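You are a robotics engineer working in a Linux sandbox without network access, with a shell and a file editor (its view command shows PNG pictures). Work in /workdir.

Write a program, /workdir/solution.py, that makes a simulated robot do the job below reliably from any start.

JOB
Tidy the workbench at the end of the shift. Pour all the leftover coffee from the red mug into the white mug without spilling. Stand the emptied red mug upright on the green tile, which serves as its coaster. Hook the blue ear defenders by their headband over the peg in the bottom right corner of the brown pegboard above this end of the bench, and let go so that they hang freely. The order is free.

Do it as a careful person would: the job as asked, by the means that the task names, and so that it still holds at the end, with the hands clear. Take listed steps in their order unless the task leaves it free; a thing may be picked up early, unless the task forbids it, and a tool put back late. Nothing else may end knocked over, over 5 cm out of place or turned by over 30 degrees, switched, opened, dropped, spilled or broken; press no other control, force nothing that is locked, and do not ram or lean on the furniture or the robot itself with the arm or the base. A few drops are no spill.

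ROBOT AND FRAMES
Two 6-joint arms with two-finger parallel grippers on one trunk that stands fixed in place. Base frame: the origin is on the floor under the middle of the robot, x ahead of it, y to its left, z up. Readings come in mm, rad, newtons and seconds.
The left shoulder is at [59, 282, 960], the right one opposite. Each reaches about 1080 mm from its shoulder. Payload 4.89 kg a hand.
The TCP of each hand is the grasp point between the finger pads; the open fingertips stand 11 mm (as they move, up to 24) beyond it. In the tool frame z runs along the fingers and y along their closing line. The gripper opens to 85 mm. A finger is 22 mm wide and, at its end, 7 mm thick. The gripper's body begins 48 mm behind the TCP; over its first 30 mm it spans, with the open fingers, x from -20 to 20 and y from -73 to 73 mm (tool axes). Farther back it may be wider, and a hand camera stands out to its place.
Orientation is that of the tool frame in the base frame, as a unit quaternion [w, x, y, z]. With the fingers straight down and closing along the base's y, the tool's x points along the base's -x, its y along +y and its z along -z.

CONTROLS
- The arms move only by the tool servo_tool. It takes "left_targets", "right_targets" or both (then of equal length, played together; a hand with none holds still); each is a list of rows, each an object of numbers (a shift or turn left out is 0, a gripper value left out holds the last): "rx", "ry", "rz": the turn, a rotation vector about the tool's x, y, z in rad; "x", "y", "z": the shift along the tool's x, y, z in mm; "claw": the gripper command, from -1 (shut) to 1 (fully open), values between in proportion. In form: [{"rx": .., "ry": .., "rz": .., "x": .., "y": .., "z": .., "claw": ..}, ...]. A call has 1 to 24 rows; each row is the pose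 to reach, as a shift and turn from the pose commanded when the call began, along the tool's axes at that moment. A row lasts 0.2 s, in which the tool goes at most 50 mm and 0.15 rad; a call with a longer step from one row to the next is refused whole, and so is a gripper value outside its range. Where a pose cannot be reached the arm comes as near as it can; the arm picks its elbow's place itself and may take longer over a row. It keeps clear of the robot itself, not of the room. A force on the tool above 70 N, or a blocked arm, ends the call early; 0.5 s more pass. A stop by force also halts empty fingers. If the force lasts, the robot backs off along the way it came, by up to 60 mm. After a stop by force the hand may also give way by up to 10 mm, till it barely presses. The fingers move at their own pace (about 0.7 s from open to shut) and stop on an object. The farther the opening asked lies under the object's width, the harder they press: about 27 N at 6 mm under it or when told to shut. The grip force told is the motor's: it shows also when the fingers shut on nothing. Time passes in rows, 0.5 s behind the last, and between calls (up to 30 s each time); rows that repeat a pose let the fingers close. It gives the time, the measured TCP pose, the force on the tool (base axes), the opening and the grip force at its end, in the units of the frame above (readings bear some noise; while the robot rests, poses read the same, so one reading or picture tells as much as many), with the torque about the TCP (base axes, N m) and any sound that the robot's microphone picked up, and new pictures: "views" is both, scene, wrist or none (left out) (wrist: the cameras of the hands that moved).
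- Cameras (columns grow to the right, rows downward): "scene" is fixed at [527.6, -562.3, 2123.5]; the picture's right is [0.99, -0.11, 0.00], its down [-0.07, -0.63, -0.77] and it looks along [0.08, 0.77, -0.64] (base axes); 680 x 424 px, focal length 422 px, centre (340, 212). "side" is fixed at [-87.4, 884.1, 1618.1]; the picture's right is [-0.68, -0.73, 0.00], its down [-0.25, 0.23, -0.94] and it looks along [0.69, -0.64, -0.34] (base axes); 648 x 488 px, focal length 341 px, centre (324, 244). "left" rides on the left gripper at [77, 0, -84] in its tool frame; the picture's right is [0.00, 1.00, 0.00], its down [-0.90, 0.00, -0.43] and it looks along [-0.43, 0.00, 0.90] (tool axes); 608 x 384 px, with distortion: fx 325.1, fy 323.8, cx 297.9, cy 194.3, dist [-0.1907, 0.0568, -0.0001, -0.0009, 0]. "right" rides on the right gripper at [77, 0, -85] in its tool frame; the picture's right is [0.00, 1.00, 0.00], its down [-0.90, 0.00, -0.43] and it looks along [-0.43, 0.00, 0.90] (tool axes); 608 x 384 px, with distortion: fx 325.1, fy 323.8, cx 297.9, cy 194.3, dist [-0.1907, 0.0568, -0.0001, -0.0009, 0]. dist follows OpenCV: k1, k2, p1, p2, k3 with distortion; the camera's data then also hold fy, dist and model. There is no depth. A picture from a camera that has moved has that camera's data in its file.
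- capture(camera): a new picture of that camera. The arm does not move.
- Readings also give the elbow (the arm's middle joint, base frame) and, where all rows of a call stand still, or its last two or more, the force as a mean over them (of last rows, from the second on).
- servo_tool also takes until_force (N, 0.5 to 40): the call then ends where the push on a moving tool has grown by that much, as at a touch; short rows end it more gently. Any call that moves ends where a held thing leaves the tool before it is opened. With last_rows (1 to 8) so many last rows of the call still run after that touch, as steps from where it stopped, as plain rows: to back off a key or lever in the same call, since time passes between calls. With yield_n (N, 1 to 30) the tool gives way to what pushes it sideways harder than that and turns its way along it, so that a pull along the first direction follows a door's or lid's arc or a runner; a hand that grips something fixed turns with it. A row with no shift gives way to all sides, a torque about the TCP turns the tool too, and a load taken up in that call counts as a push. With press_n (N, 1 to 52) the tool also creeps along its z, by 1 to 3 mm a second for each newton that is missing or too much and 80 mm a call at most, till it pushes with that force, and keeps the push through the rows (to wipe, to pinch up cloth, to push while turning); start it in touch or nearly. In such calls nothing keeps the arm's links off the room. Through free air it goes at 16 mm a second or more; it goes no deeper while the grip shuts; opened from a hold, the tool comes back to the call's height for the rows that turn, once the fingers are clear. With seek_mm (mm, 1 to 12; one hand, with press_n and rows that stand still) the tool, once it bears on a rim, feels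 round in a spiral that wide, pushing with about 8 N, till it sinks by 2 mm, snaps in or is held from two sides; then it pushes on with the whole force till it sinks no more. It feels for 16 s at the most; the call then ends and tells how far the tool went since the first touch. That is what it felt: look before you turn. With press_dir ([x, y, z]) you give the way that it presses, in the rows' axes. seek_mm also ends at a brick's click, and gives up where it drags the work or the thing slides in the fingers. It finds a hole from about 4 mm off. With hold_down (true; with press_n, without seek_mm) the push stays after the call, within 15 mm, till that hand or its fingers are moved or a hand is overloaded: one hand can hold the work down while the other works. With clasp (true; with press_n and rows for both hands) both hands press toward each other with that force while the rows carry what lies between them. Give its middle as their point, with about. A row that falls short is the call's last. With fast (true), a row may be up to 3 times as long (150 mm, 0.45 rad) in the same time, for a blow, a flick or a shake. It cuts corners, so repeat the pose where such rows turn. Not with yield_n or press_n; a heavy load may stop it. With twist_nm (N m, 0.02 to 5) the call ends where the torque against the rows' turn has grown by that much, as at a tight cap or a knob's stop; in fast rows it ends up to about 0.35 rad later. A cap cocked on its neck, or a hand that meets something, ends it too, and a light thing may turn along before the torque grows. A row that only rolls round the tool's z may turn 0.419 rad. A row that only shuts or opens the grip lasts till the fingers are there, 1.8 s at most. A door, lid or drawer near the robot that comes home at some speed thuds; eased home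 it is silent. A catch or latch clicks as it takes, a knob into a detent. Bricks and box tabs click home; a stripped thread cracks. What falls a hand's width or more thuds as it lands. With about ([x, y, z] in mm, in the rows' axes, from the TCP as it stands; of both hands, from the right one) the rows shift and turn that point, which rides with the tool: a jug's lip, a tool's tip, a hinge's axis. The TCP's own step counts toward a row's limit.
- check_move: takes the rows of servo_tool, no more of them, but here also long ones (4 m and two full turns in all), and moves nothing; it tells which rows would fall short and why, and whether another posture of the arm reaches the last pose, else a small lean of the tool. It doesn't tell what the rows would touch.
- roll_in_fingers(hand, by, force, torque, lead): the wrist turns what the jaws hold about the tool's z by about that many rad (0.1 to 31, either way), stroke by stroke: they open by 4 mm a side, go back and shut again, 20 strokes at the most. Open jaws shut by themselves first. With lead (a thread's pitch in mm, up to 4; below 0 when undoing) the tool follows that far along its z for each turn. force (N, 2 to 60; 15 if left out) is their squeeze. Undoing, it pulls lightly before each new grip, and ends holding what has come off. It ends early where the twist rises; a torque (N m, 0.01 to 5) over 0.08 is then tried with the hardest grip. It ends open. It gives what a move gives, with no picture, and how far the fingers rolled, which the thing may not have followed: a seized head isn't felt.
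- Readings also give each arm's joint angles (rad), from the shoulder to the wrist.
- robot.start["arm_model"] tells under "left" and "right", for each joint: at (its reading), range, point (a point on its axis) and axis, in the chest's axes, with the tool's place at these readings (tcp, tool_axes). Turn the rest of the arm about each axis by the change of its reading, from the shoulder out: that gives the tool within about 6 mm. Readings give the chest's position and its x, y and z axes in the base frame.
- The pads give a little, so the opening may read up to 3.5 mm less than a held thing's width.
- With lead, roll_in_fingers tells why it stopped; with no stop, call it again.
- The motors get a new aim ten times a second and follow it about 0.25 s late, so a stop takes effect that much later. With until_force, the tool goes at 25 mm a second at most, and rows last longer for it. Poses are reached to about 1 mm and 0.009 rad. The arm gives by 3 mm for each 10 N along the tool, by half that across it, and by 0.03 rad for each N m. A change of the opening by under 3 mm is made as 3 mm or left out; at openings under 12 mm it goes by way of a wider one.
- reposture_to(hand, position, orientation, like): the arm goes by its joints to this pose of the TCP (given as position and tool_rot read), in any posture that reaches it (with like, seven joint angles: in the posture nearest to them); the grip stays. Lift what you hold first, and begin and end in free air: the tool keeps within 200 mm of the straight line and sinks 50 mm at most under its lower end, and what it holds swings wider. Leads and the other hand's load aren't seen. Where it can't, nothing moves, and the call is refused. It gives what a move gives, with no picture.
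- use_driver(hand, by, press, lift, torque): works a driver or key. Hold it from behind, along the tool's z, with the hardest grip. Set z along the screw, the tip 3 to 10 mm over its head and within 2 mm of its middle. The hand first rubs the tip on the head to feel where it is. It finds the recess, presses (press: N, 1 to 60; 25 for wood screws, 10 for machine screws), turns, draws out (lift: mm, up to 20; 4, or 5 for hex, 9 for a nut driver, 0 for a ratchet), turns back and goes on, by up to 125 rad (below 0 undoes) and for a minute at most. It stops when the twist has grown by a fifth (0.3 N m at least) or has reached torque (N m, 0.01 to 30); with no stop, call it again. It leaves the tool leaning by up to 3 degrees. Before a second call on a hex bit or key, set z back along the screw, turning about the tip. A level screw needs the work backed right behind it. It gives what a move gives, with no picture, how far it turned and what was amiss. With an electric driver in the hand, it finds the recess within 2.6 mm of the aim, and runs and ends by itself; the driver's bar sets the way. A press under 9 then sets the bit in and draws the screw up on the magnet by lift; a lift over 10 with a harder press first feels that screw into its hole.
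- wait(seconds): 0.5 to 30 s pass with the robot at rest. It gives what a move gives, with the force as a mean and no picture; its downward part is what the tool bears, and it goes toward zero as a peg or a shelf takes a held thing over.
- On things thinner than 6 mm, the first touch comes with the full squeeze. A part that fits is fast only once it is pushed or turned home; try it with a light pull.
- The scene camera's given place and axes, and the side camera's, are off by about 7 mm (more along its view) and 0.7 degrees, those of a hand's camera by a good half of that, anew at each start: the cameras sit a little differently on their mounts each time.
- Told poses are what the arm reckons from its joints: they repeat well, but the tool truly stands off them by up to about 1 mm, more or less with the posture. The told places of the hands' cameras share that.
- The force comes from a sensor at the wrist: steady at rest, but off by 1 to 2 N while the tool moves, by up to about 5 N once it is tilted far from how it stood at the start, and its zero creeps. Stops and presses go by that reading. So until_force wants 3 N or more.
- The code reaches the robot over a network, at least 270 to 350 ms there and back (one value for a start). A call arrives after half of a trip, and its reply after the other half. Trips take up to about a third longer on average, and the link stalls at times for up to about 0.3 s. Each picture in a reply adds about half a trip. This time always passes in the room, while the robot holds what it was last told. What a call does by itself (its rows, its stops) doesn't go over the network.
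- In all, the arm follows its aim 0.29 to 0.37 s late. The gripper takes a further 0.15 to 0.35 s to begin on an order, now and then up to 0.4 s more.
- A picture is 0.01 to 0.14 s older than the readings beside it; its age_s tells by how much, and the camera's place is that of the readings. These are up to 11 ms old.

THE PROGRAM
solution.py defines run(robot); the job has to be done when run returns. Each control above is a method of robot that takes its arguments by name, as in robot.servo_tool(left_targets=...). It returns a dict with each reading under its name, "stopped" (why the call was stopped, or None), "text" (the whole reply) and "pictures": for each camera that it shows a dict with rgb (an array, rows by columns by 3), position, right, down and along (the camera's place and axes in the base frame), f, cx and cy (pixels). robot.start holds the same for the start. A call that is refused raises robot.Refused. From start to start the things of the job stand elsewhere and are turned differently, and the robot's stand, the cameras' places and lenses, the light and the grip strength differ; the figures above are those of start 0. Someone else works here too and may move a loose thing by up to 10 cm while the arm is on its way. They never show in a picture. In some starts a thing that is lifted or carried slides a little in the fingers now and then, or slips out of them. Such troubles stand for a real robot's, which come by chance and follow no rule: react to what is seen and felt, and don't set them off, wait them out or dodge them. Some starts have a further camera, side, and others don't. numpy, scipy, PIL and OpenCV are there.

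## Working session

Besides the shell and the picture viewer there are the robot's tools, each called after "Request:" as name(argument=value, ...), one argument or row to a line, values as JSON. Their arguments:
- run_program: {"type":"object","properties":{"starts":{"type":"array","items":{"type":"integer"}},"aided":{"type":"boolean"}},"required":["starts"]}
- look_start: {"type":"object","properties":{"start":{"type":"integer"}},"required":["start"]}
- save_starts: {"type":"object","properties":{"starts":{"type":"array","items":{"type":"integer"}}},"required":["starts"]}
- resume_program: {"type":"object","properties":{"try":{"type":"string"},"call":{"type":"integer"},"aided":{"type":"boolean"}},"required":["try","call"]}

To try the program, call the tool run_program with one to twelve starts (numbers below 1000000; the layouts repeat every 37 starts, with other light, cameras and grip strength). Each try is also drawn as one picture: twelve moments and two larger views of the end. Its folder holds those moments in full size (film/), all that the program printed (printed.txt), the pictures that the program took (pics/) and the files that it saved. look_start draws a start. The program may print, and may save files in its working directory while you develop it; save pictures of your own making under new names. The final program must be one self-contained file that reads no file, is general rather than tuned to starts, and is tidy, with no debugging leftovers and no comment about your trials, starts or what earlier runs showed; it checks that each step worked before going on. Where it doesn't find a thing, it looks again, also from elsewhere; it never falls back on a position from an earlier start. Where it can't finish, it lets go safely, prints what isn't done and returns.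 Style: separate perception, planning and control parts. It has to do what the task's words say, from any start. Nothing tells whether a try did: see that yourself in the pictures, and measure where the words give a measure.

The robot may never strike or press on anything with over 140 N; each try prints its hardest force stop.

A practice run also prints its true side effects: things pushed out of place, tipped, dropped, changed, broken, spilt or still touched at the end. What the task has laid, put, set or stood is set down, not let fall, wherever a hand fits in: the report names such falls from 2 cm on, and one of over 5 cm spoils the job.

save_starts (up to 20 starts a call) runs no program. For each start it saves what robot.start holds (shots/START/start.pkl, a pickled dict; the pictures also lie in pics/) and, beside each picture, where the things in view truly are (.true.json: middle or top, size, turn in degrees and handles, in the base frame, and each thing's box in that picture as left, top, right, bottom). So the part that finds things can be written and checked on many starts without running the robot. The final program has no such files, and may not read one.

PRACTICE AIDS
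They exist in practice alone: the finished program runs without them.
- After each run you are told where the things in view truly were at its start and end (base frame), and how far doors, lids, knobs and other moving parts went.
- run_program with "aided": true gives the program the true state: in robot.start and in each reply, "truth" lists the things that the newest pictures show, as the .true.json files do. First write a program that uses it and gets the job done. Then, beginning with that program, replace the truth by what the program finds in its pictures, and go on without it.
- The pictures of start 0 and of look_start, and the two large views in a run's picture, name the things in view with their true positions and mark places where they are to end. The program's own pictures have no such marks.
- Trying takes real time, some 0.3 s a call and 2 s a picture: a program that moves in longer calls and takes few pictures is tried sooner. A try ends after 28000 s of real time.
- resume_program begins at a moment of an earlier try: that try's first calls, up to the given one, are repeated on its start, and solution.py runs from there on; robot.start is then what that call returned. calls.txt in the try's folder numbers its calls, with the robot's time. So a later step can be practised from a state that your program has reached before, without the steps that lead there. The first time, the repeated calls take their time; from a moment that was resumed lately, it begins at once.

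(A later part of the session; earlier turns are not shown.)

```bash
cd /workdir/dev; cat parts/2_see.py
```

```text
# ======================================================================================
# Perception
# ======================================================================================

# Everything is found by its edges. outline(eye) gives, in the thing's own frame, points on an
# outline as seen from eye and outward normals that stand square to the lines of sight. colour
# names a map of the picture that is about 1 higher just inside the outline than just outside.
# slack is how far (mm) the outline may lie off the real edge.
Edge = namedtuple("Edge", "colour outline slack", defaults=[2.0])

# The ways in which a fit may move a thing, as rows of (shift, rotation) in its own frame.
SLIDE_X, SLIDE_Y, SLIDE_Z, TURN_X, TURN_Y, TURN_Z = np.diag([1, 1, 1, 0.02, 0.02, 0.02])
SURE = 0.62             # how well an outline must show for a thing to count as seen


def grey_balance(picture):
    """Gains for the three colours that make the wall, which fills much of the picture, neutral."""
    logs = np.log(cv2.blur(picture["rgb"].astype(np.float32), (7, 7)).reshape(-1, 3) + 1)
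    light = logs[logs[:, 1] > np.percentile(logs[:, 1], 30)]
    warmth = light[:, 0] - light[:, 2]
    wall = light[abs(warmth - np.percentile(warmth, 25)) < 0.1]
    return np.exp(np.median(wall[:, 1:2] - wall, axis=0))


def colour_maps(rgb):
    logs = np.log(cv2.GaussianBlur(rgb.astype(np.float32), (0, 0), 0.7) + 10)
    red, green, blue = logs.transpose(2, 0, 1)

    def ramp(values, low, high):
        return np.clip((values - low) / (high - low), 0, 1)

    brown, dark = ramp(red - blue, 0.14, 0.42), -logs.max(-1) / 0.45
    return {"white": logs.min(-1) / 0.6 - np.minimum(red - green, 0.55) / 0.3,
            "dark": dark, "black": dark - ramp(red - blue, 0.05, 0.3), "brown": brown, "grey": 1 - brown,
            "red": ramp(red - green, 0.36, 0.6), "blue": ramp(blue - red, 0.06, 0.36),
            "green": ramp(np.minimum(green - red, 2 * (green - blue) + 0.1), -0.03, 0.15),
            "shade": -np.exp(logs).mean(-1) / 70}


def camera_pose(picture):
    return frame(picture["right"], picture["along"], picture["position"])


class View:
    """A picture of a hand camera, as colour maps that can be read at places in the room."""

    def __init__(self, picture, correction=np.eye(4), gains=None):
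        self.picture = picture
        self.pose = camera_pose(picture) @ correction
        self.eye = spot(self.pose)
        self.gains = grey_balance(picture) if gains is None else gains
        self.maps = colour_maps(picture["rgb"] * self.gains)

    def project(self, points):
        picture = self.picture
        local = ((points - self.eye) @ self.pose[:3, :3]).astype(np.float32)
        depth = np.maximum(local[..., 2], 1e-2)
        u, v = np.clip(local[..., 0] / depth, -3, 3), np.clip(local[..., 1] / depth, -3, 3)
        k1, k2, p1, p2 = picture["dist"][:4]
        r2 = u * u + v * v
        gain = 1 + r2 * (k1 + k2 * r2) + 2 * (p1 * v + p2 * u)
        pixels = np.stack([(u * gain + p2 * r2) * picture["f"] + picture["cx"],
                           (v * gain + p1 * r2) * picture["fy"] + picture["cy"]], -1)
        return np.where(local[..., 2:] > 1, pixels, -99).astype(np.float32)

    def read(self, colour, points):
        """The map's values at these points; NaN where they are hidden or out of the picture."""
        pixels = self.project(points).reshape(-1, points.shape[-2], 2)
        values = cv2.remap(self.maps[colour], pixels, None, cv2.INTER_LINEAR, borderValue=np.nan)
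        return values.reshape(points.shape[:-1])

    def hide(self, pose, solids):
        """Blank out what lies behind convex solids, each given by points in the frame of the pose."""
        hidden = np.zeros(self.picture["rgb"].shape[:2], np.uint8)
        for points in solids:
            cv2.fillConvexPoly(hidden, cv2.convexHull(self.project(placed(pose, points)).astype(np.int32)), 1)
        for values in self.maps.values():
            values[hidden > 0] = np.nan

    def outline(self, edge, pose):
        points, normals = edge.outline(placed(inv(pose), self.eye)[0])
        return placed(pose, points), normals @ pose[:3, :3].T

    def pixel_size(self, points):
        return norm(points - self.eye, axis=-1, keepdims=True) / self.picture["f"]

    def contrast(self, colour, points, across):
        return self.read(colour, points - across) - self.read(colour, points + across)


# ---- outlines

def crease(points, tangents, outwards, eye):
    """An outline along an edge that stays put on the thing."""
    normals = unit(np.cross(tangents, points - eye))
    return points, normals * np.sign(dot(normals, outwards))[:, None]


def polyline(vertices, facing, step, eye):
    """An outline along straight edges that run anticlockwise round the facing direction."""
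    points, tangents = [], []
    for a, b in zip(np.array(vertices[:-1], float), np.array(vertices[1:], float)):
        count = max(1, round(norm(b - a) / step))
        points += [a + (b - a) * (index + 0.5) / count for index in range(count)]
        tangents += [b - a] * count
    return crease(np.array(points), np.array(tangents), np.cross(tangents, facing), eye)


def skyline(solid, count, eye):
    """The outline of a convex solid, given by points on it."""
    middle = solid.mean(0)
    local = (solid - eye) @ frame(X + 0.1 * Y, middle - eye)[:3, :3]
    flat = local[:, :2] / np.maximum(local[:, 2:], 1)
    hull = cv2.convexHull(flat.astype(np.float32), returnPoints=False)[:, 0]
    hull = np.r_[hull, hull[0]]
    way = np.r_[0, np.cumsum(norm(np.diff(flat[hull], axis=0), axis=1))]
    stations = (np.arange(count)[:, None] + [0.2, 0.5, 0.8]) / count * way[-1]
    before, points, after = np.stack([np.interp(stations.T, way, values) for values in solid[hull].T], -1)
    return crease(points, after - before, points - middle, eye)


def joined(*outlines):
    return tuple(np.vstack(parts) for parts in zip(*outlines))


def finger_solids(opening):
    """Boxes round the pads and their links, in the tool frame."""
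    reach = shift([0, opening / 2, 0.26 * (FULL_OPENING - opening)])
    solids = [placed(reach, corners([-12, -0.8, -30], [12, 13, 12])),
              placed(reach, corners([-15, -1, -65], [15, 28, -29]))]
    return solids + [solid * [1, -1, 1] for solid in solids]


RING = outward(np.arange(0, 360, 7.5))
RECTANGLE = np.array([[1, 1], [-1, 1], [-1, -1], [1, -1], [1, 1]]) / 2
MUG_SOLID = np.vstack([radius * RING + height * Z for radius, height in ((37.5, 1), (40.3, MUG_HEIGHT - 1))])
MUG_AND_HANDLE = [MUG_SOLID * [1.03, 1.03, 1.02], corners([35, -9, 8], [80, 9, 90])]
SEAM = 28.5             # from the ear defenders' middle to where a cushion meets its blue shell
SHELL_RING = np.roll(RING * [*CUP_AXES, 0], 1, axis=1)
SHELL_SOLID = np.vstack([depth * X + size * SHELL_RING for depth, size in (
    (SEAM, 1), (33, 1), (44, 0.92), (52.5, 0.78), (58, 0.55), (61, 0.3), (62, 0.05))])


def lining_outline(eye):
    """Where the red mug's white lining ends at the rim."""
    return crease(38.4 * RING + (MUG_HEIGHT - 0.4) * Z, np.cross(Z, RING), RING, eye)


def mug_outline(eye):
    return skyline(MUG_SOLID, 56, eye)


def roll_outline(eye):
    return skyline(np.vstack([ROLL_RADIUS * RING, ROLL_RADIUS * RING + ROLL_HEIGHT * Z]), 56, eye)


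def handle_outline(eye):
    arc = np.array([[47, 0, 81], [52, 0, 81], [57, 0, 79], [61, 0, 76], [65, 0, 71], [68, 0, 64]], float)
    normals = unit(np.cross(np.gradient(arc, axis=0), arc - eye))
    return joined((arc + 7 * normals, normals), (arc - 7 * normals, -normals))


def tile_outline(eye):
    return skyline(corners(-TILE_SIZE * [0.5, 0.5, -0.2], TILE_SIZE * [0.5, 0.5, 1]), 56, eye)


def shells_outline(eye):
    """Both blue shells: the rounded skyline, and the seam where it faces the eye."""
    outlines = []
    for side in (1, -1):
        points, normals = skyline(SHELL_SOLID * [side, 1, 1], 44, eye)
        rounded = abs(points[:, 0]) > SEAM + 1
        seam = side * SEAM * X + SHELL_RING
        facing = dot(unit(SHELL_RING), unit(eye - seam)) > 0.15
        outlines += [(points[rounded], normals[rounded]),
                     crease(seam[facing], np.cross(X, SHELL_RING / [1, *CUP_AXES ** 2])[facing], -side * X, eye)]
    return joined(*outlines)


def band_outline(eye):
    """The headband's outer skyline."""
    radial = outward(np.linspace(10, 170, 25))
    middle = radial * (BAND_RADIUS + 3) + (BAND_APEX - BAND_RADIUS) * Y
    edge = middle + np.where(dot(radial, eye - middle) < 0, 15.5, -15.5)[:, None] * np.sign(eye[2]) * Z
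    return crease(edge, np.cross(Z, radial), radial, eye)


def plate_outline(eye):
    return polyline(np.c_[np.full(5, -1), RECTANGLE * (PLATE_SIZE + 2) + [0, PRONG_DROP]], X, 3, eye)


def board_outline(eye):
    """The pegboard's edges, from its bottom right corner."""
    return polyline([450 * Z, 0 * Z, 550 * Y], X, 15, eye)


def pads_outline(eye):
    """The tips of the fully open fingers."""
    half = FULL_OPENING / 2
    tip = np.array([[9.5, half + 6, 9.5], [9.5, half + 0.7, 9.5], [5, half, 10.5], [-7, half, 10.3],
                    [-10.4, half, 4], [-10.5, half, -18]])
    sight = np.array([10, half, 0]) - eye
    return joined(*(polyline(points, -mirror[1] * sight * mirror, 1.5, eye)
                    for mirror in np.array([[1, 1, 1], [1, -1, 1]])
                    for points in (tip[:2] * mirror, tip[2:4] * mirror, tip[4:] * mirror)))


EDGES = {RED: [Edge("white", lining_outline, 0.7)], WHITE: [Edge("white", mug_outline)],
         TILE: [Edge("green", tile_outline)], ROLL: [Edge("white", roll_outline, 4.0)],
         DEFENDERS: [Edge("blue", shells_outline, 3.0), Edge("black", band_outline, 3.0)]}
PLATE, BOARD, PADS = [Edge("grey", plate_outline)], [Edge("brown", board_outline)], [Edge("shade", pads_outline)]


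# ---- matching outlines

def support(contrasts, share=0.6):
    """How well an outline shows, from 0 to 1; less if under that share of it is in view."""
    seen = np.isfinite(contrasts).sum(-1)
    return np.nansum(np.clip(contrasts, 0, 1), -1) / np.maximum(seen, share * contrasts.shape[-1])


def contrasts_along(view, edges, pose):
    contrasts = []
    for edge in edges:
        points, normals = view.outline(edge, pose)
        across = normals * np.maximum(edge.slack, 2.2 * view.pixel_size(points))
        contrasts.append(view.contrast(edge.colour, points, across))
    return np.concatenate(contrasts)


def match(view, edges, pose, share=0.6):
    return support(contrasts_along(view, edges, pose), share)


def share_in_view(view, name, pose):
    return np.isfinite(contrasts_along(view, EDGES[name], pose)).mean()


def scan(view, edges, seeds, offsets, count=4, share=0.6):
    """The best few poses among the seeds, each shifted by whichever offset suits it best."""
    results = []
    for seed in seeds:
        points, normals = view.outline(edges[0], seed)
        scores = support(view.contrast(edges[0].colour, points + offsets[:, None], 4.5 * normals), share)
        results.append((scores.max(), shift(offsets[scores.argmax()]) @ seed))
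    return [pose for score, pose in sorted(results, key=lambda result: -result[0])[:count] if score > 0.3]


def fit(views, edges, pose, freedoms, spans=(7, 4, 2.5, 2)):
    """Move a pose within its freedoms until its outlines lie on the edges in the pictures."""
    freedoms = np.array(freedoms)
    for span in spans:
        rows, misses, weights = [], [], []
        for view, edge in product(views, edges):
            points, normals = view.outline(edge, pose)
            size = view.pixel_size(points)
            steps = np.maximum(span, 2 * size) * np.linspace(-1, 1, 41)
            slopes = view.contrast(edge.colour, points[:, None] + steps[..., None] * normals[:, None],
                                   1.2 * (size * normals)[:, None])
            slopes = np.nan_to_num(slopes) * np.isfinite(slopes).all(1, keepdims=True)
            strength = slopes.max(1)
            peak = np.maximum(slopes - 0.8 * strength[:, None], 0) + 1e-9
            misses.append(dot(peak, steps) / peak.sum(1))
            weights.append(np.clip(strength - 0.15, 0, 0.5) * 2)
            local, turned = placed(inv(pose), points), normals @ pose[:3, :3]
            rows.append(np.c_[turned, np.cross(local, turned)] @ freedoms.T)
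        rows, misses, weights = np.vstack(rows), np.concatenate(misses), np.concatenate(weights)
        move, trust = np.zeros(len(freedoms)), weights
        for _ in range(6):
            move = np.linalg.solve((rows.T * trust) @ rows + 0.1 * np.eye(len(move)), (rows.T * trust) @ misses)
            trust = weights / (1 + ((misses - rows @ move) / (0.25 * span)) ** 2) ** 2
        twist = move @ freedoms
        pose = pose @ shift(twist[:3]) @ spin(twist[3:])
    return pose


def surest(view, edges, poses, share=0.6):
    """The pose whose outlines show best, if they show well enough."""
    scores = [match(view, edges, pose, share) for pose in poses]
    return poses[np.argmax(scores)] if scores and max(scores) > SURE else None


def freedoms_in(pose, *freedoms):
    """Freedoms along and about the axes of a frame that has this pose in the thing's frame."""
    shifts, turns = np.hsplit(np.array(freedoms).reshape(-1, 3).dot(pose[:3, :3].T).reshape(-1, 6), 2)
    return np.c_[shifts + np.cross(spot(pose), turns), turns]


def lattice(reach, step, axes=(X, Y)):
    steps = np.arange(-reach, reach + 0.1, step)
    return np.array(list(product(steps, repeat=len(axes)))) @ np.array(axes)


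# ---- the camera, the pegboard and the peg

def camera_correction(pictures, mount):
    """The correction to the told camera pose that puts the open fingertips where they show."""
    brightest = np.max([picture["rgb"] for picture in pictures], axis=0)
    view = View({**pictures[-1], "rgb": brightest})
    tool = view.pose @ inv(mount)
    seeds = tool @ shift(np.outer((-12, -6, 0, 6, 12), mount[:3, 2]))
    freedoms = freedoms_in(mount, SLIDE_X, SLIDE_Y, SLIDE_Z, TURN_Z)
    seen = surest(view, PADS, [fit([view], PADS, seed, freedoms, (4, 3, 2, 1, 1))
                               for seed in scan(view, PADS, seeds, lattice(12, 2, view.pose[:3, :2].T))])
    return None if seen is None else inv(view.pose) @ tool @ inv(seen) @ view.pose


def sight_corner(view):
    """The direction from the camera to the pegboard's bottom right corner, if it is in view."""
    ahead = outward(heading(view.pose[:3, 2]))
    right, down = np.meshgrid(np.linspace(-1.3, 1.3, 651), np.linspace(-0.8, 0.9, 426))
    rays = ahead + right[..., None] * np.cross(ahead, Z) - down[..., None] * Z
    brown = view.read("brown", view.eye + 1000 * rays)
    mask = cv2.morphologyEx((brown > 0.5).astype(np.uint8), cv2.MORPH_OPEN, np.ones((5, 5)))
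    _, labels, stats, _ = cv2.connectedComponentsWithStats(mask)
    for label in 1 + np.argsort(-stats[1:, cv2.CC_STAT_AREA]):
        rows, columns = np.nonzero(labels == label)
        if len(rows) < 2500:
            break
        column = int(np.percentile(columns, 99.7))
        row = rows[abs(columns - column) < 6].max()
        beside = brown[max(row - 50, 0):row, column + 6:column + 30]
        below = brown[row + 8:row + 24, column - 20:column]
        if down[rows.min(), 0] < -0.1 and all(wall.size and (wall < 0.5).mean() > 0.7 for wall in (beside, below)):
            return unit(rays[row, column])
    return None


def crossing(eyes, rays):
    """The point nearest to all lines of sight, and by how much the worst of them misses it."""
    across = np.eye(3) - np.einsum("ni,nj->nij", rays, rays)
    point = np.linalg.solve(across.sum(0) + 1e-9 * np.eye(3), np.einsum("nij,nj->i", across, eyes))
    return point, norm(np.einsum("nij,nj->ni", across, point - np.array(eyes)), axis=1).max()


def fit_board(views, board):
    return fit(views, BOARD, board, [SLIDE_X, SLIDE_Y, SLIDE_Z, TURN_Z / 4], (20, 12, 6, 4))


def find_board(views):
    """The pose of the pegboard's bottom right corner, from views taken at different places."""
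    sights = [(view, sight_corner(view)) for view in views]
    for (first, ray), (second, other_ray) in combinations([sight for sight in sights if sight[1] is not None], 2):
        corner, miss = crossing([first.eye, second.eye], np.array([ray, other_ray]))
        ranges = dot(corner - first.eye, ray), dot(corner - second.eye, other_ray)
        if miss > 20 or norm(first.eye - second.eye) < 300 or min(ranges) < 300 or norm(corner[:2]) > 1500:
            continue
        fits = [fit_board([first, second], seed)
                for seed in shift(corner) @ turn(Z, heading(ray + other_ray) + np.arange(-75, 76, 5))]
        scores = [match(first, BOARD, pose, 0.4) + match(second, BOARD, pose, 0.4) for pose in fits]
        if max(scores) > 2 * SURE:
            return fits[np.argmax(scores)]
    return None


def find_peg(views, board):
    """The pose of the peg nearest to the pegboard's corner, from views taken at different places."""
    seeds = board @ shift([[0, left, up] for left, up in product(range(30, 200, 60), range(30, 480, 60))])
    sights = [(view, spot(fit([view], PLATE, seed, [SLIDE_Y, SLIDE_Z])))
              for view in views for seed in scan(view, PLATE, seeds, lattice(30, 3, board[:3, 1:3].T), 6)]
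    pegs = []
    for (first, place), (second, other_place) in combinations(sights, 2):
        eyes = np.array([first.eye, second.eye])
        point, miss = crossing(eyes, unit(np.array([place, other_place]) - eyes))
        if norm(first.eye - second.eye) > 80 and miss < 5 and abs(placed(inv(board), point)[0, 0]) < 30:
            peg = fit([first, second], PLATE, shift(point - spot(board)) @ board, [SLIDE_X, SLIDE_Y, SLIDE_Z], (3, 2))
            score = min(match(first, PLATE, peg), match(second, PLATE, peg))
            if score > SURE:
                pegs.append((score - norm(spot(peg) - spot(board)) / 300, peg))
    return max(pegs, key=lambda option: option[0])[1] if pegs else None


# ---- the things

def handle_yaw(view, mug, colour):
    """The heading of the mug's handle, if it shows."""
    handle = [Edge(colour, handle_outline)]
    poses = mug @ turn(Z, np.arange(0, 360, 3))
    scores = [match(view, handle, pose) for pose in poses]
    return heading(poses[np.argmax(scores), :3, 0]) if max(scores) > 0.48 else None


def is_red(view, mug):
    """Whether the mug's wall or its handle shows red."""
    near_side = MUG_RADIUS * outward(heading(view.eye - spot(mug)) + np.arange(-30, 31, 10))
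    wall = spot(mug) + near_side[:, None] + np.outer(np.arange(25, 90, 8), Z)
    return support(np.fmax.reduce(view.read("red", wall), 1)) > 0.6 or handle_yaw(view, mug, "red") is not None


def round_candidates(view, name, places):
    seeds = scan(view, EDGES[name], shift(places), lattice(30, 5), 6, 0.5)
    return [fit([view], EDGES[name], seed, [SLIDE_X, SLIDE_Y]) for seed in seeds]


def find_mug(view, name, places, last):
    """The mugs are told apart by their colour, unless one stands where it was last seen."""
    def is_meant(pose):
        return last is not None and apart(pose, last)[0] < 25 or is_red(view, pose) == (name == RED)

    mug = surest(view, EDGES[name], list(filter(is_meant, round_candidates(view, name, places))))
    if mug is None:
        return None
    yaw = handle_yaw(view, mug, "red" if name == RED else "white")
    if yaw is None:
        yaw = 0.0 if last is None else heading(last[:3, 0])
    return resting(name, spot(mug), yaw)


def find_flat(view, name, places, share):
    """The pose, to within a half turn, of the tile or of the ear defenders' shells."""
    edges = EDGES[name][:1]
    around = places[:, None] + lattice(63, 9) + (60 if name == DEFENDERS else 8) * Z
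    places = places[np.nansum(view.read(edges[0].colour, around), 1) > 10]
    seeds = [resting(name, place, yaw) for place, yaw in product(places, range(0, 180, 10))]
    seeds = scan(view, edges, seeds, lattice(30, 5), 6, share)
    return surest(view, edges, [settle(view, name, seed) for seed in seeds], share)


def settle(view, name, pose):
    """Fit a thing's pose by sliding and turning it on the bench."""
    level = inv(resting(name, 0 * Z, 0))
    return fit([view], EDGES[name][:1], pose, freedoms_in(shift(-spot(level)) @ level, SLIDE_X, SLIDE_Y, TURN_Z))


def find_defenders(view, places, last, share):
    """The headband is on the side where more of it shows; in doubt, where it was last seen."""
    shells = find_flat(view, DEFENDERS, places, share)
    if shells is None:
        return None
    half_turn = shift(spot(shells)) @ turn(Z, 180) @ shift(-spot(shells))
    poses = [shells, settle(view, DEFENDERS, half_turn @ shells)]
    return max(poses, key=lambda pose: support(contrasts_along(view, EDGES[DEFENDERS][1:], pose), 1)
               + 0.2 * (last is not None and apart(pose, last)[1] < 90))


def find(view, name, places, last=None, share=0.5):
    """The pose of a thing that rests within 30 mm of one of these places, if that share of it shows."""
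    if name == TILE:
        return find_flat(view, name, places, share)
    if name == ROLL:
        return surest(view, EDGES[name], round_candidates(view, name, places))
    if name == DEFENDERS:
        return find_defenders(view, places, last, share)
    return find_mug(view, name, places, last)


def find_held(view, tool, load):
    """The pose of a thing in the fingers, which may have slid between the pads and swung about them.

    Seen from above, a mug's rim hardly shows small turns, so only coarse ones are considered for it.
    """
    edges, expected = EDGES[load.name], tool @ inv(load.grasp)
    swung = tool @ turn(Y, np.arange(-20, 21, 5)) @ inv(load.grasp)
    seeds = [expected] + scan(view, edges, swung, lattice(21, 3, tool[:3, [0, 2]].T), 9, 0.5)
    turns, doubt = ([], 0.015) if load.name == RED else ([TURN_Y, TURN_X / 8, TURN_Z / 8], 0.005)
    freedoms = freedoms_in(load.grasp, SLIDE_X, SLIDE_Y, SLIDE_Z, *turns)
    fits = [fit([view], edges, seed, freedoms, (5, 3, 2, 1.5, 1.2, 1.2)) for seed in seeds]
    scores = [match(view, edges, pose, 0.5) - doubt * apart(pose, expected)[1] for pose in fits]
    return surest(view, edges, [fits[np.argmax(scores)]], 0.5)


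def find_hanging(view, peg):
    """The pose of the ear defenders if they hang on the peg."""
    edges = EDGES[DEFENDERS]
    seeds = scan(view, edges, [hanging(peg)], lattice(18, 3, peg[:3, :3].T))
    freedoms = [SLIDE_X, SLIDE_Y, SLIDE_Z, TURN_X / 3, TURN_Y / 3, TURN_Z]
    return surest(view, edges, [fit([view], edges, seed, freedoms, (9, 7, 4, 2.5, 2)) for seed in seeds], 0.5)


def coffee_shows(view, mug, lip):
    """Whether a dark stream runs down the tipped mug's lining to the lip with this heading."""
    lining = [placed(mug, 35 * outward(lip + off) + np.outer(MUG_HEIGHT - np.arange(4, 25, 2), Z))
              for off in np.arange(-60, 61, 4)]
    darkness = np.median(np.nan_to_num(view.read("dark", np.array(lining)), nan=-99), axis=1)
    seen = darkness[darkness > -99]
    return darkness[10:-10].max() > np.percentile(seen, 30) + 1.5 if len(seen) else False
```

```bash
cd /workdir/dev; for f in ed_.py build.sh debug.py plantest.py sol.py show.py; do echo "=== $f"; cat $f; done; ls; ls ../runs
```

```text
=== ed_.py
def edit(p,*pairs):
    s=open(p).read()
    for a,b in pairs:
        assert s.count(a)==1,(p,a,s.count(a))
        s=s.replace(a,b)
    open(p,'w').write(s)
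def between(p,a,b,new):
    s=open(p).read();assert s.count(a)==1,(p,a,s.count(a));i=s.index(a);j=s.index(b,i) if b else len(s);open(p,'w').write(s[:i]+new+s[j:])
S,V,P,C,J=['parts/'+x+'.py' for x in('1_shapes','2_see','3_plan','4_control','5_job')]
=== build.sh
#!/bin/bash
cd /workdir/dev
cat parts/[0-9]_*.py > ../solution.py
[ "$1" = debug ] && cat debug.py >> ../solution.py
python3 -m pyflakes ../solution.py 2>/dev/null; python3 -m py_compile ../solution.py; wc -l ../solution.py
=== debug.py


# ---------------------------------------------------------------- development logging
import pickle, time, traceback
np.set_printoptions(precision=1, suppress=True, linewidth=200)
_LOG, _STATE = [], {"truth": None, "t": 0, "n": 0}


def _say(*a):
    print(f"[{_STATE['t']:.0f}s #{_STATE['n']}]", *a, flush=True)


def _p(T):
    return "None" if T is None else f"{spot(T)} yaw {heading(T[:3, 0]):.0f}"


def _true(name):
    th = _STATE["truth"] or []
    key = {RED: "mug", WHITE: "mug", TILE: "subway tile", DEFENDERS: "ear defenders"}[name]
    return [t for t in th if t["name"] == key]


def _err(name, T):
    if T is None or not _true(name):
        return ""
    c = placed(T, {RED: [18.5, 0, 47.5], WHITE: [18.5, 0, 47.5], TILE: [0, 0, 4], DEFENDERS: [0, 46.6, 7.7]}[name])[0]
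    t = min(_true(name), key=lambda t: norm(t["centre"] - c))
    o = f"ERR {c - t['centre']} yaw {wrapped((heading(T[:3, 0]) - t['yaw']) * (1 + (name == TILE))) / (1 + (name == TILE)):.0f} tilt {t['tilt']}"
    if name == DEFENDERS:
        o += f" handle@{placed(inv(T), t['handles'][0])[0]}"
    return o


def _pack(v):
    if isinstance(v, View):
        return dict(view=True, picture=v.picture, pose=v.pose, gains=v.gains, hidden=np.packbits(np.isnan(v.maps["white"])))
    if isinstance(v, Load):
        return ("load", v.name, v.grasp)
    if isinstance(v, list):
        return [_pack(x) for x in v]
    return v


def _wrap(name, show):
    f = globals()[name]

    def g(*a):
        t = time.process_time(); r = f(*a)
        _LOG.append(dict(f=name, args=[_pack(x) for x in a], result=r, truth=_STATE["truth"], n=_STATE["n"]))
        _say(name, show(r, *a), f"{time.process_time() - t:.1f}s")
        return r
    globals()[name] = g


_wrap("find", lambda r, v, n, *a: f"{n} {_p(r)} " + ("" if r is None else f"{match(v, EDGES[n], r):.2f} ") + _err(n, r))
_wrap("find_held", lambda r, v, tool, l: "None" if r is None else f"{l.name} {match(v, EDGES[l.name], r):.2f} d {spot(inv(tool) @ r) - spot(inv(l.grasp))} rot {np.degrees(rotvec(inv(tool) @ r @ l.grasp))} " + _err(l.name, r))
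_wrap("find_hanging", lambda r, v, peg: "None" if r is None else f"{match(v, EDGES[DEFENDERS], r):.2f} apex {placed(inv(peg) @ r, BAND_APEX * Y)[0]} cups {spot(inv(peg) @ r)} " + _err(DEFENDERS, r))
_wrap("find_board", lambda r, v: _p(r))
_wrap("fit_board", lambda r, v, b: _p(r)) if 0 else None
_wrap("find_peg", lambda r, v, b: _p(r) + " board " + _p(b))
_wrap("camera_correction", lambda r, *a: "None" if r is None else f"{spot(r)} {np.degrees(rotvec(r))}")
_wrap("coffee_shows", lambda r, *a: r)


class _Robot:
    def __init__(self, robot):
        self._r, self.start, self.Refused = robot, robot.start, robot.Refused

    def __getattr__(self, name):
        def call(**k):
            r = getattr(self._r, name)(**k)
            _STATE["n"] += 1
            _STATE["t"] = r.get("time_s", _STATE["t"])
            if name == "capture":
                _STATE["truth"] = r.get("truth")
            side = "left" if "left_targets" in k else "right"
            if name == "servo_tool" and (r["stopped"] or "until_force" in k or "claw" in k[side + "_targets"][0]):
                _say("  ", {x: y for x, y in k.items() if "targets" not in x}, r[side + "_position"], "F", r[side + "_contact_force"], "w", r[side + "_gripper_width"], str(r["stopped"])[:110])
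            return r
        return call


_go = Job.go


def _go2(self, choose, *a):
    t = time.process_time()

    def c(*b):
        plan = choose(*b)
        ch = plan.choice
        if isinstance(ch, np.ndarray):
            ch = f"at {spot(ch)} z {ch[:3, 2].round(2).tolist()}"
        _say("go", self.hand.side, choose.__name__, spot(plan.poses[0]), ch, f"plan {time.process_time() - t:.1f}s")
        return plan
    return _go(self, c, *a)


Job.go = _go2
_run = run


def run(robot):
    try:
        _run(_Robot(robot))
    except Exception:
        print(traceback.format_exc())
    _say("end")
    pickle.dump(_LOG, open("log.pkl", "wb"))
=== plantest.py
from sol import *
ROLLS=pickle.load(open('rollpos.pkl','rb'))
def setup(i,rng=None):
    s=pickle.load(open(f'/workdir/shots/{i}/start.pkl','rb'));th,peg,room=start_truth(i);th[ROLL]=shift(ROLLS[i]);moved=''
    if rng is not None:
        for _ in range(200):
            n=[RED,WHITE,TILE][rng.integers(3)];T=shift(rng.uniform(40,100)*outward(rng.uniform(0,360)))@th[n]@turn(Z,rng.uniform(-30,30))
            l=spot(inv(room)@T)
            if -650<l[0]<-90 and l[1]>-215 and all(norm(spot(T)[:2]-spot(P)[:2])>130 for k,P in th.items() if k!=n):th[n]=T;moved=f'{n} {l[:2]}';break
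    side='left' if room[1,3]>0 else 'right';P=Planner(Arm(side,s),th);P.room=room
    O=Arm('right' if side=='left' else 'left',s);P.other_arm=O.body(shift([330,O.sign*400,1330])@frame(-X,-Z))
    return P,th,peg,room,moved
def test(i,rng=None,verbose=True):
    P,th,peg,room,moved=setup(i,rng);del th[DEFENDERS];out=[];t0=time.time()
    cur=shift([450,P.arm.sign*330,1330])@frame(-X,-Z);ry=heading(room[:3,0])
    def rows(p,v=18,w=3.2):
        d,a=apart(p.route[:-1],p.route[1:]);return int(np.maximum(d/v,a/w).sum())
    def info(p,**k):
        j,sl,g=P.check(p.poses,**k);return f'[s{sl.min():.2f} g{g.min():.0f} r{rows(p)}]'
    def look(n,d=300):
        nonlocal cur
        t=spot(th[n])*[1,1,0]+920*Z;p=P.look_down(cur,t,d);cur=p.poses[0];out.append(f'L{np.degrees(np.arccos(unit(spot(cur@CAMERA_MOUNT)-t)[2])):.0f}')
    try:
        look(RED);a=P.mug_turn(True);out.append(f'turn {a}')
        if a: p=P.pick_to_turn(cur,a);th[RED]=th[RED]@turn(Z,a);cur=mug_approach(th[RED],p.choice)[0]
        P.approach_flip(cur);P=P.in_posture(FLIPPED);cur=P.arm.threshold()[1]
        look(WHITE);look(RED)
        p=P.pick_mug(cur,True);G=p.choice;L=Load(RED,G)
        out.append(f'mug p{-np.degrees(np.arcsin(G[2,2])):.0f} o{heading(G[:3,2]):.0f} h{heading(p.poses[-1][:3,2])-ry:.0f}'+info(p,touch=[RED]))
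        cur=shift(LIFT*Z)@p.poses[-1]
        p=P.peek(cur,spot(th[WHITE])+70*Z,L,P.pour(cur,L).poses[0]);cur=p.poses[0];out.append(f'pk{rows(p)}')
        p=P.pour(cur,L);l=wrapped(p.choice[1]-heading(G[:3,2]));out.append(f'pour h{wrapped(p.choice[0]-l-ry):.0f} l{l:.0f}'+info(p,load=L,opening=78));cur=p.poses[0]
        p=P.peek(cur,spot(th[TILE]),L,P.stand(cur,coaster(th[TILE]),L).poses[0]);cur=p.poses[0];out.append(f'pk{rows(p)}')
        p=P.stand(cur,coaster(th[TILE]),L);out.append(f'stand h{heading(p.poses[-1][:3,2])-ry:.0f}'+info(p,load=L,touch=[RED]))
        th[RED]=resting(RED,coaster(th[TILE]),p.choice);cur=mug_approach(th[RED],G)[0];look(RED)
        ok=True
    except Setback as e: out.append('FAIL '+str(e));ok=False
    if verbose or not ok:print(i,moved,' '.join(out),f'{time.time()-t0:.0f}s',flush=True)
    return ok
if __name__=='__main__':
    if sys.argv[1]=='rand':
        rng=np.random.default_rng(int(sys.argv[2]));print(sum(test(i,rng,False) for i in range(37)))
    else:
        for i in(range(int(sys.argv[2]),37,2) if sys.argv[1]=='all' else map(int,sys.argv[1:])):test(i)
=== sol.py
import sys,json,pickle,time,glob,os
PARTS=sorted(glob.glob('/workdir/dev/parts/[0-9]_*.py'))
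for f in PARTS: exec(compile(open(f).read(),f,'exec'))
from mont import mont
np.set_printoptions(precision=1,suppress=True,linewidth=200)
def load(path):
    p=json.load(open(path+'.json'));p={k:(np.array(v) if isinstance(v,list) else v) for k,v in p.items()}
    p['rgb']=cv2.imread(path+'.png')[:,:,::-1].copy();return p
def truth(things):
    o={};mugs=[t for t in things if t['name']=='mug'];peg=room=None
    for n,m in zip((RED,WHITE),mugs):
        c=np.array(m['centre'])-18.5*outward(m['yaw']);o[n]=resting(n,[c[0],c[1],m['foot_top_z'][0]],m['yaw'])
    for t in things:
        if t['name']=='subway tile':o[TILE]=resting(TILE,[*t['centre'][:2],860],t['yaw'])
        if t['name']=='ear defenders':
            c=np.array(t['centre'])-46*outward(t['yaw']+90);o[DEFENDERS]=resting(DEFENDERS,[c[0],c[1],860],t['yaw'])
        if 'hook' in t['name']:
            peg=shift(t['top'])@turn(Z,t['yaw']+90)@shift([32,0,0]);room=peg@shift([0,-80,-1602])
    return o,peg,room
def start_truth(i): return truth(json.load(open(f'/workdir/shots/{i%37}/pics/000_scene.true.json'))['things'])
def tool_of(p): return frame(p['right'],p['along'],p['position'])@inv(CAMERA_MOUNT)
def mkview(p,fix=np.eye(4),opening=85,hide=True):
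    v=View(p,fix,np.ones(3))
    if hide:v.hide(tool_of(p),finger_solids(opening))
    return v
def draw(view,items,s=1,colour=None):
    im=view.picture['rgb'][:,:,::-1].copy()
    if colour: im=cv2.cvtColor((np.nan_to_num(view.maps[colour],nan=.5)*255).astype(np.uint8),cv2.COLOR_GRAY2BGR)
    else: im[np.isnan(view.maps['white'])]//=2;im[np.isnan(view.maps['white']),0]+=60
    im=cv2.resize(im,None,fx=s,fy=s,interpolation=cv2.INTER_CUBIC)
    for looks,pose in [(e,pose) for E,pose in items for e in E]:
        if pose is None:continue
        P,N=view.outline(looks,pose);a=view.project(P);b=view.project(P+2*N)
        for u,v in zip(a,b):
            cv2.line(im,tuple(((u+.5)*s).astype(int)),tuple(((v+.5)*s).astype(int)),(0,255,255),1);cv2.circle(im,tuple(((u+.5)*s).astype(int)),1,(0,255,0),-1)
    return im
def err(a,b,mod=360):
    if a is None:return 'none'
    d=spot(a)-spot(b);y=(heading(a[:3,0])-heading(b[:3,0])+mod/2)%mod-mod/2
    return f'({d[0]:.1f},{d[1]:.1f},{y:.1f})'

_f=np.load('/workdir/dev/fix0.npy');FIX0=shift(_f[:3])@spin(_f[3:])
def unpack(x):
    if isinstance(x,dict) and x.get('view'):
        v=View(x['picture'],inv(camera_pose(x['picture']))@x['pose'],x.get('gains',GAINS[0]));h=np.unpackbits(x['hidden']).reshape(x['picture']['rgb'].shape[:2])>0
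        for m in v.maps.values():m[h]=np.nan
        return v
    if isinstance(x,tuple) and x and isinstance(x[0],str) and x[0]=='load':return Load(x[1],x[2])
    if isinstance(x,list):return [unpack(y) for y in x]
    return x
def log(run,f=None):
    d=glob.glob(f'/workdir/runs/{run:03d}_*')[0] if isinstance(run,int) else run
    L=pickle.load(open(d+'/log.pkl','rb'));P=[e for e in L if e['f']=='find_peg']
    g=grey_balance(P[-1]['args'][0][-1]['picture']) if P else np.ones(3)
    for e in L:e['gains']=None if e['f'] in('find_board','find_peg') else g
    return [e for e in L if f is None or e['f']==f]
GAINS=[None]
def args(e):
    GAINS[0]=e['gains'];return [unpack(x) for x in e['args']]
def terr(name,T,th):
    key={RED:"mug",WHITE:"mug",TILE:"subway tile",DEFENDERS:"ear defenders"}[name];tt=[t for t in th or [] if t['name']==key]
    if T is None or not tt:return ''
    c=placed(T,{RED:[18.5,0,47.5],WHITE:[18.5,0,47.5],TILE:[0,0,4],DEFENDERS:[0,46.6,7.7]}[name])[0];t=min(tt,key=lambda t:norm(t['centre']-c))
    o=f"ERR {c-t['centre']} yaw {wrapped((heading(T[:3,0])-t['yaw'])*(1+(name==TILE)))/(1+(name==TILE)):.0f} dtilt {np.degrees(np.arccos(min(1,T[2,2])))-t['tilt']:.0f}"
    if name==DEFENDERS:o+=f" h@{placed(inv(T),t['handles'][0])[0]}"
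    return o
=== show.py
from sol import *
# show.py run_dir n,n,n [colour]
d='/workdir/runs/'+sys.argv[1];ns=[int(x) for x in sys.argv[2].split(',')];colour=sys.argv[3] if len(sys.argv)>3 else None
ims=[];lab=[]
for n in ns:
    items=[];v=None
    for e in log(d):
        if e['n']!=n or e['f'] not in('find','find_held','find_hanging','coffee_shows'):continue
        a=args(e);v=a[0]
        if e['f']=='coffee_shows':continue
        name=a[1] if e['f']=='find' else a[2].name if e['f']=='find_held' else DEFENDERS
        items.append((EDGES[name],e['result']))
    if v is not None: ims.append(draw(v,items,1,colour));lab.append(str(n))
mont(ims,'/tmp/m.png',2 if len(ims)<5 else 3,labels=lab)
ba.py
build.sh
chk.py
col.py
debug.py
e1.py
e2.py
e3.py
e4.py
e5.py
ed.py
ed2.py
ed_.py
ev.py
exp1.py
exp2.py
exp3.py
fix0.npy
geo.py
hb.py
lib0.py
mkexp.py
mont.py
parts
parts_v1
pg.py
plantest.py
replay.py
roll.py
rollpos.pkl
show.py
sol.py
t1.py
t2.py
t3.py
t4.py
tab.py
top.py
wb.py
wh.py
wh2.py
003_start0
004_start0
005_start0
006_start0
007_start0
008_start0
008_start1
009_start0
010_start0
010_start1
010_start17
010_start5
011_start15
011_start19
011_start2
011_start23
011_start25
011_start29
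011_start3
011_start34
011_start4
011_start5
011_start6
011_start8
012_start2
013_start2
014_start2
015_start2
016_start2
017_start2
```

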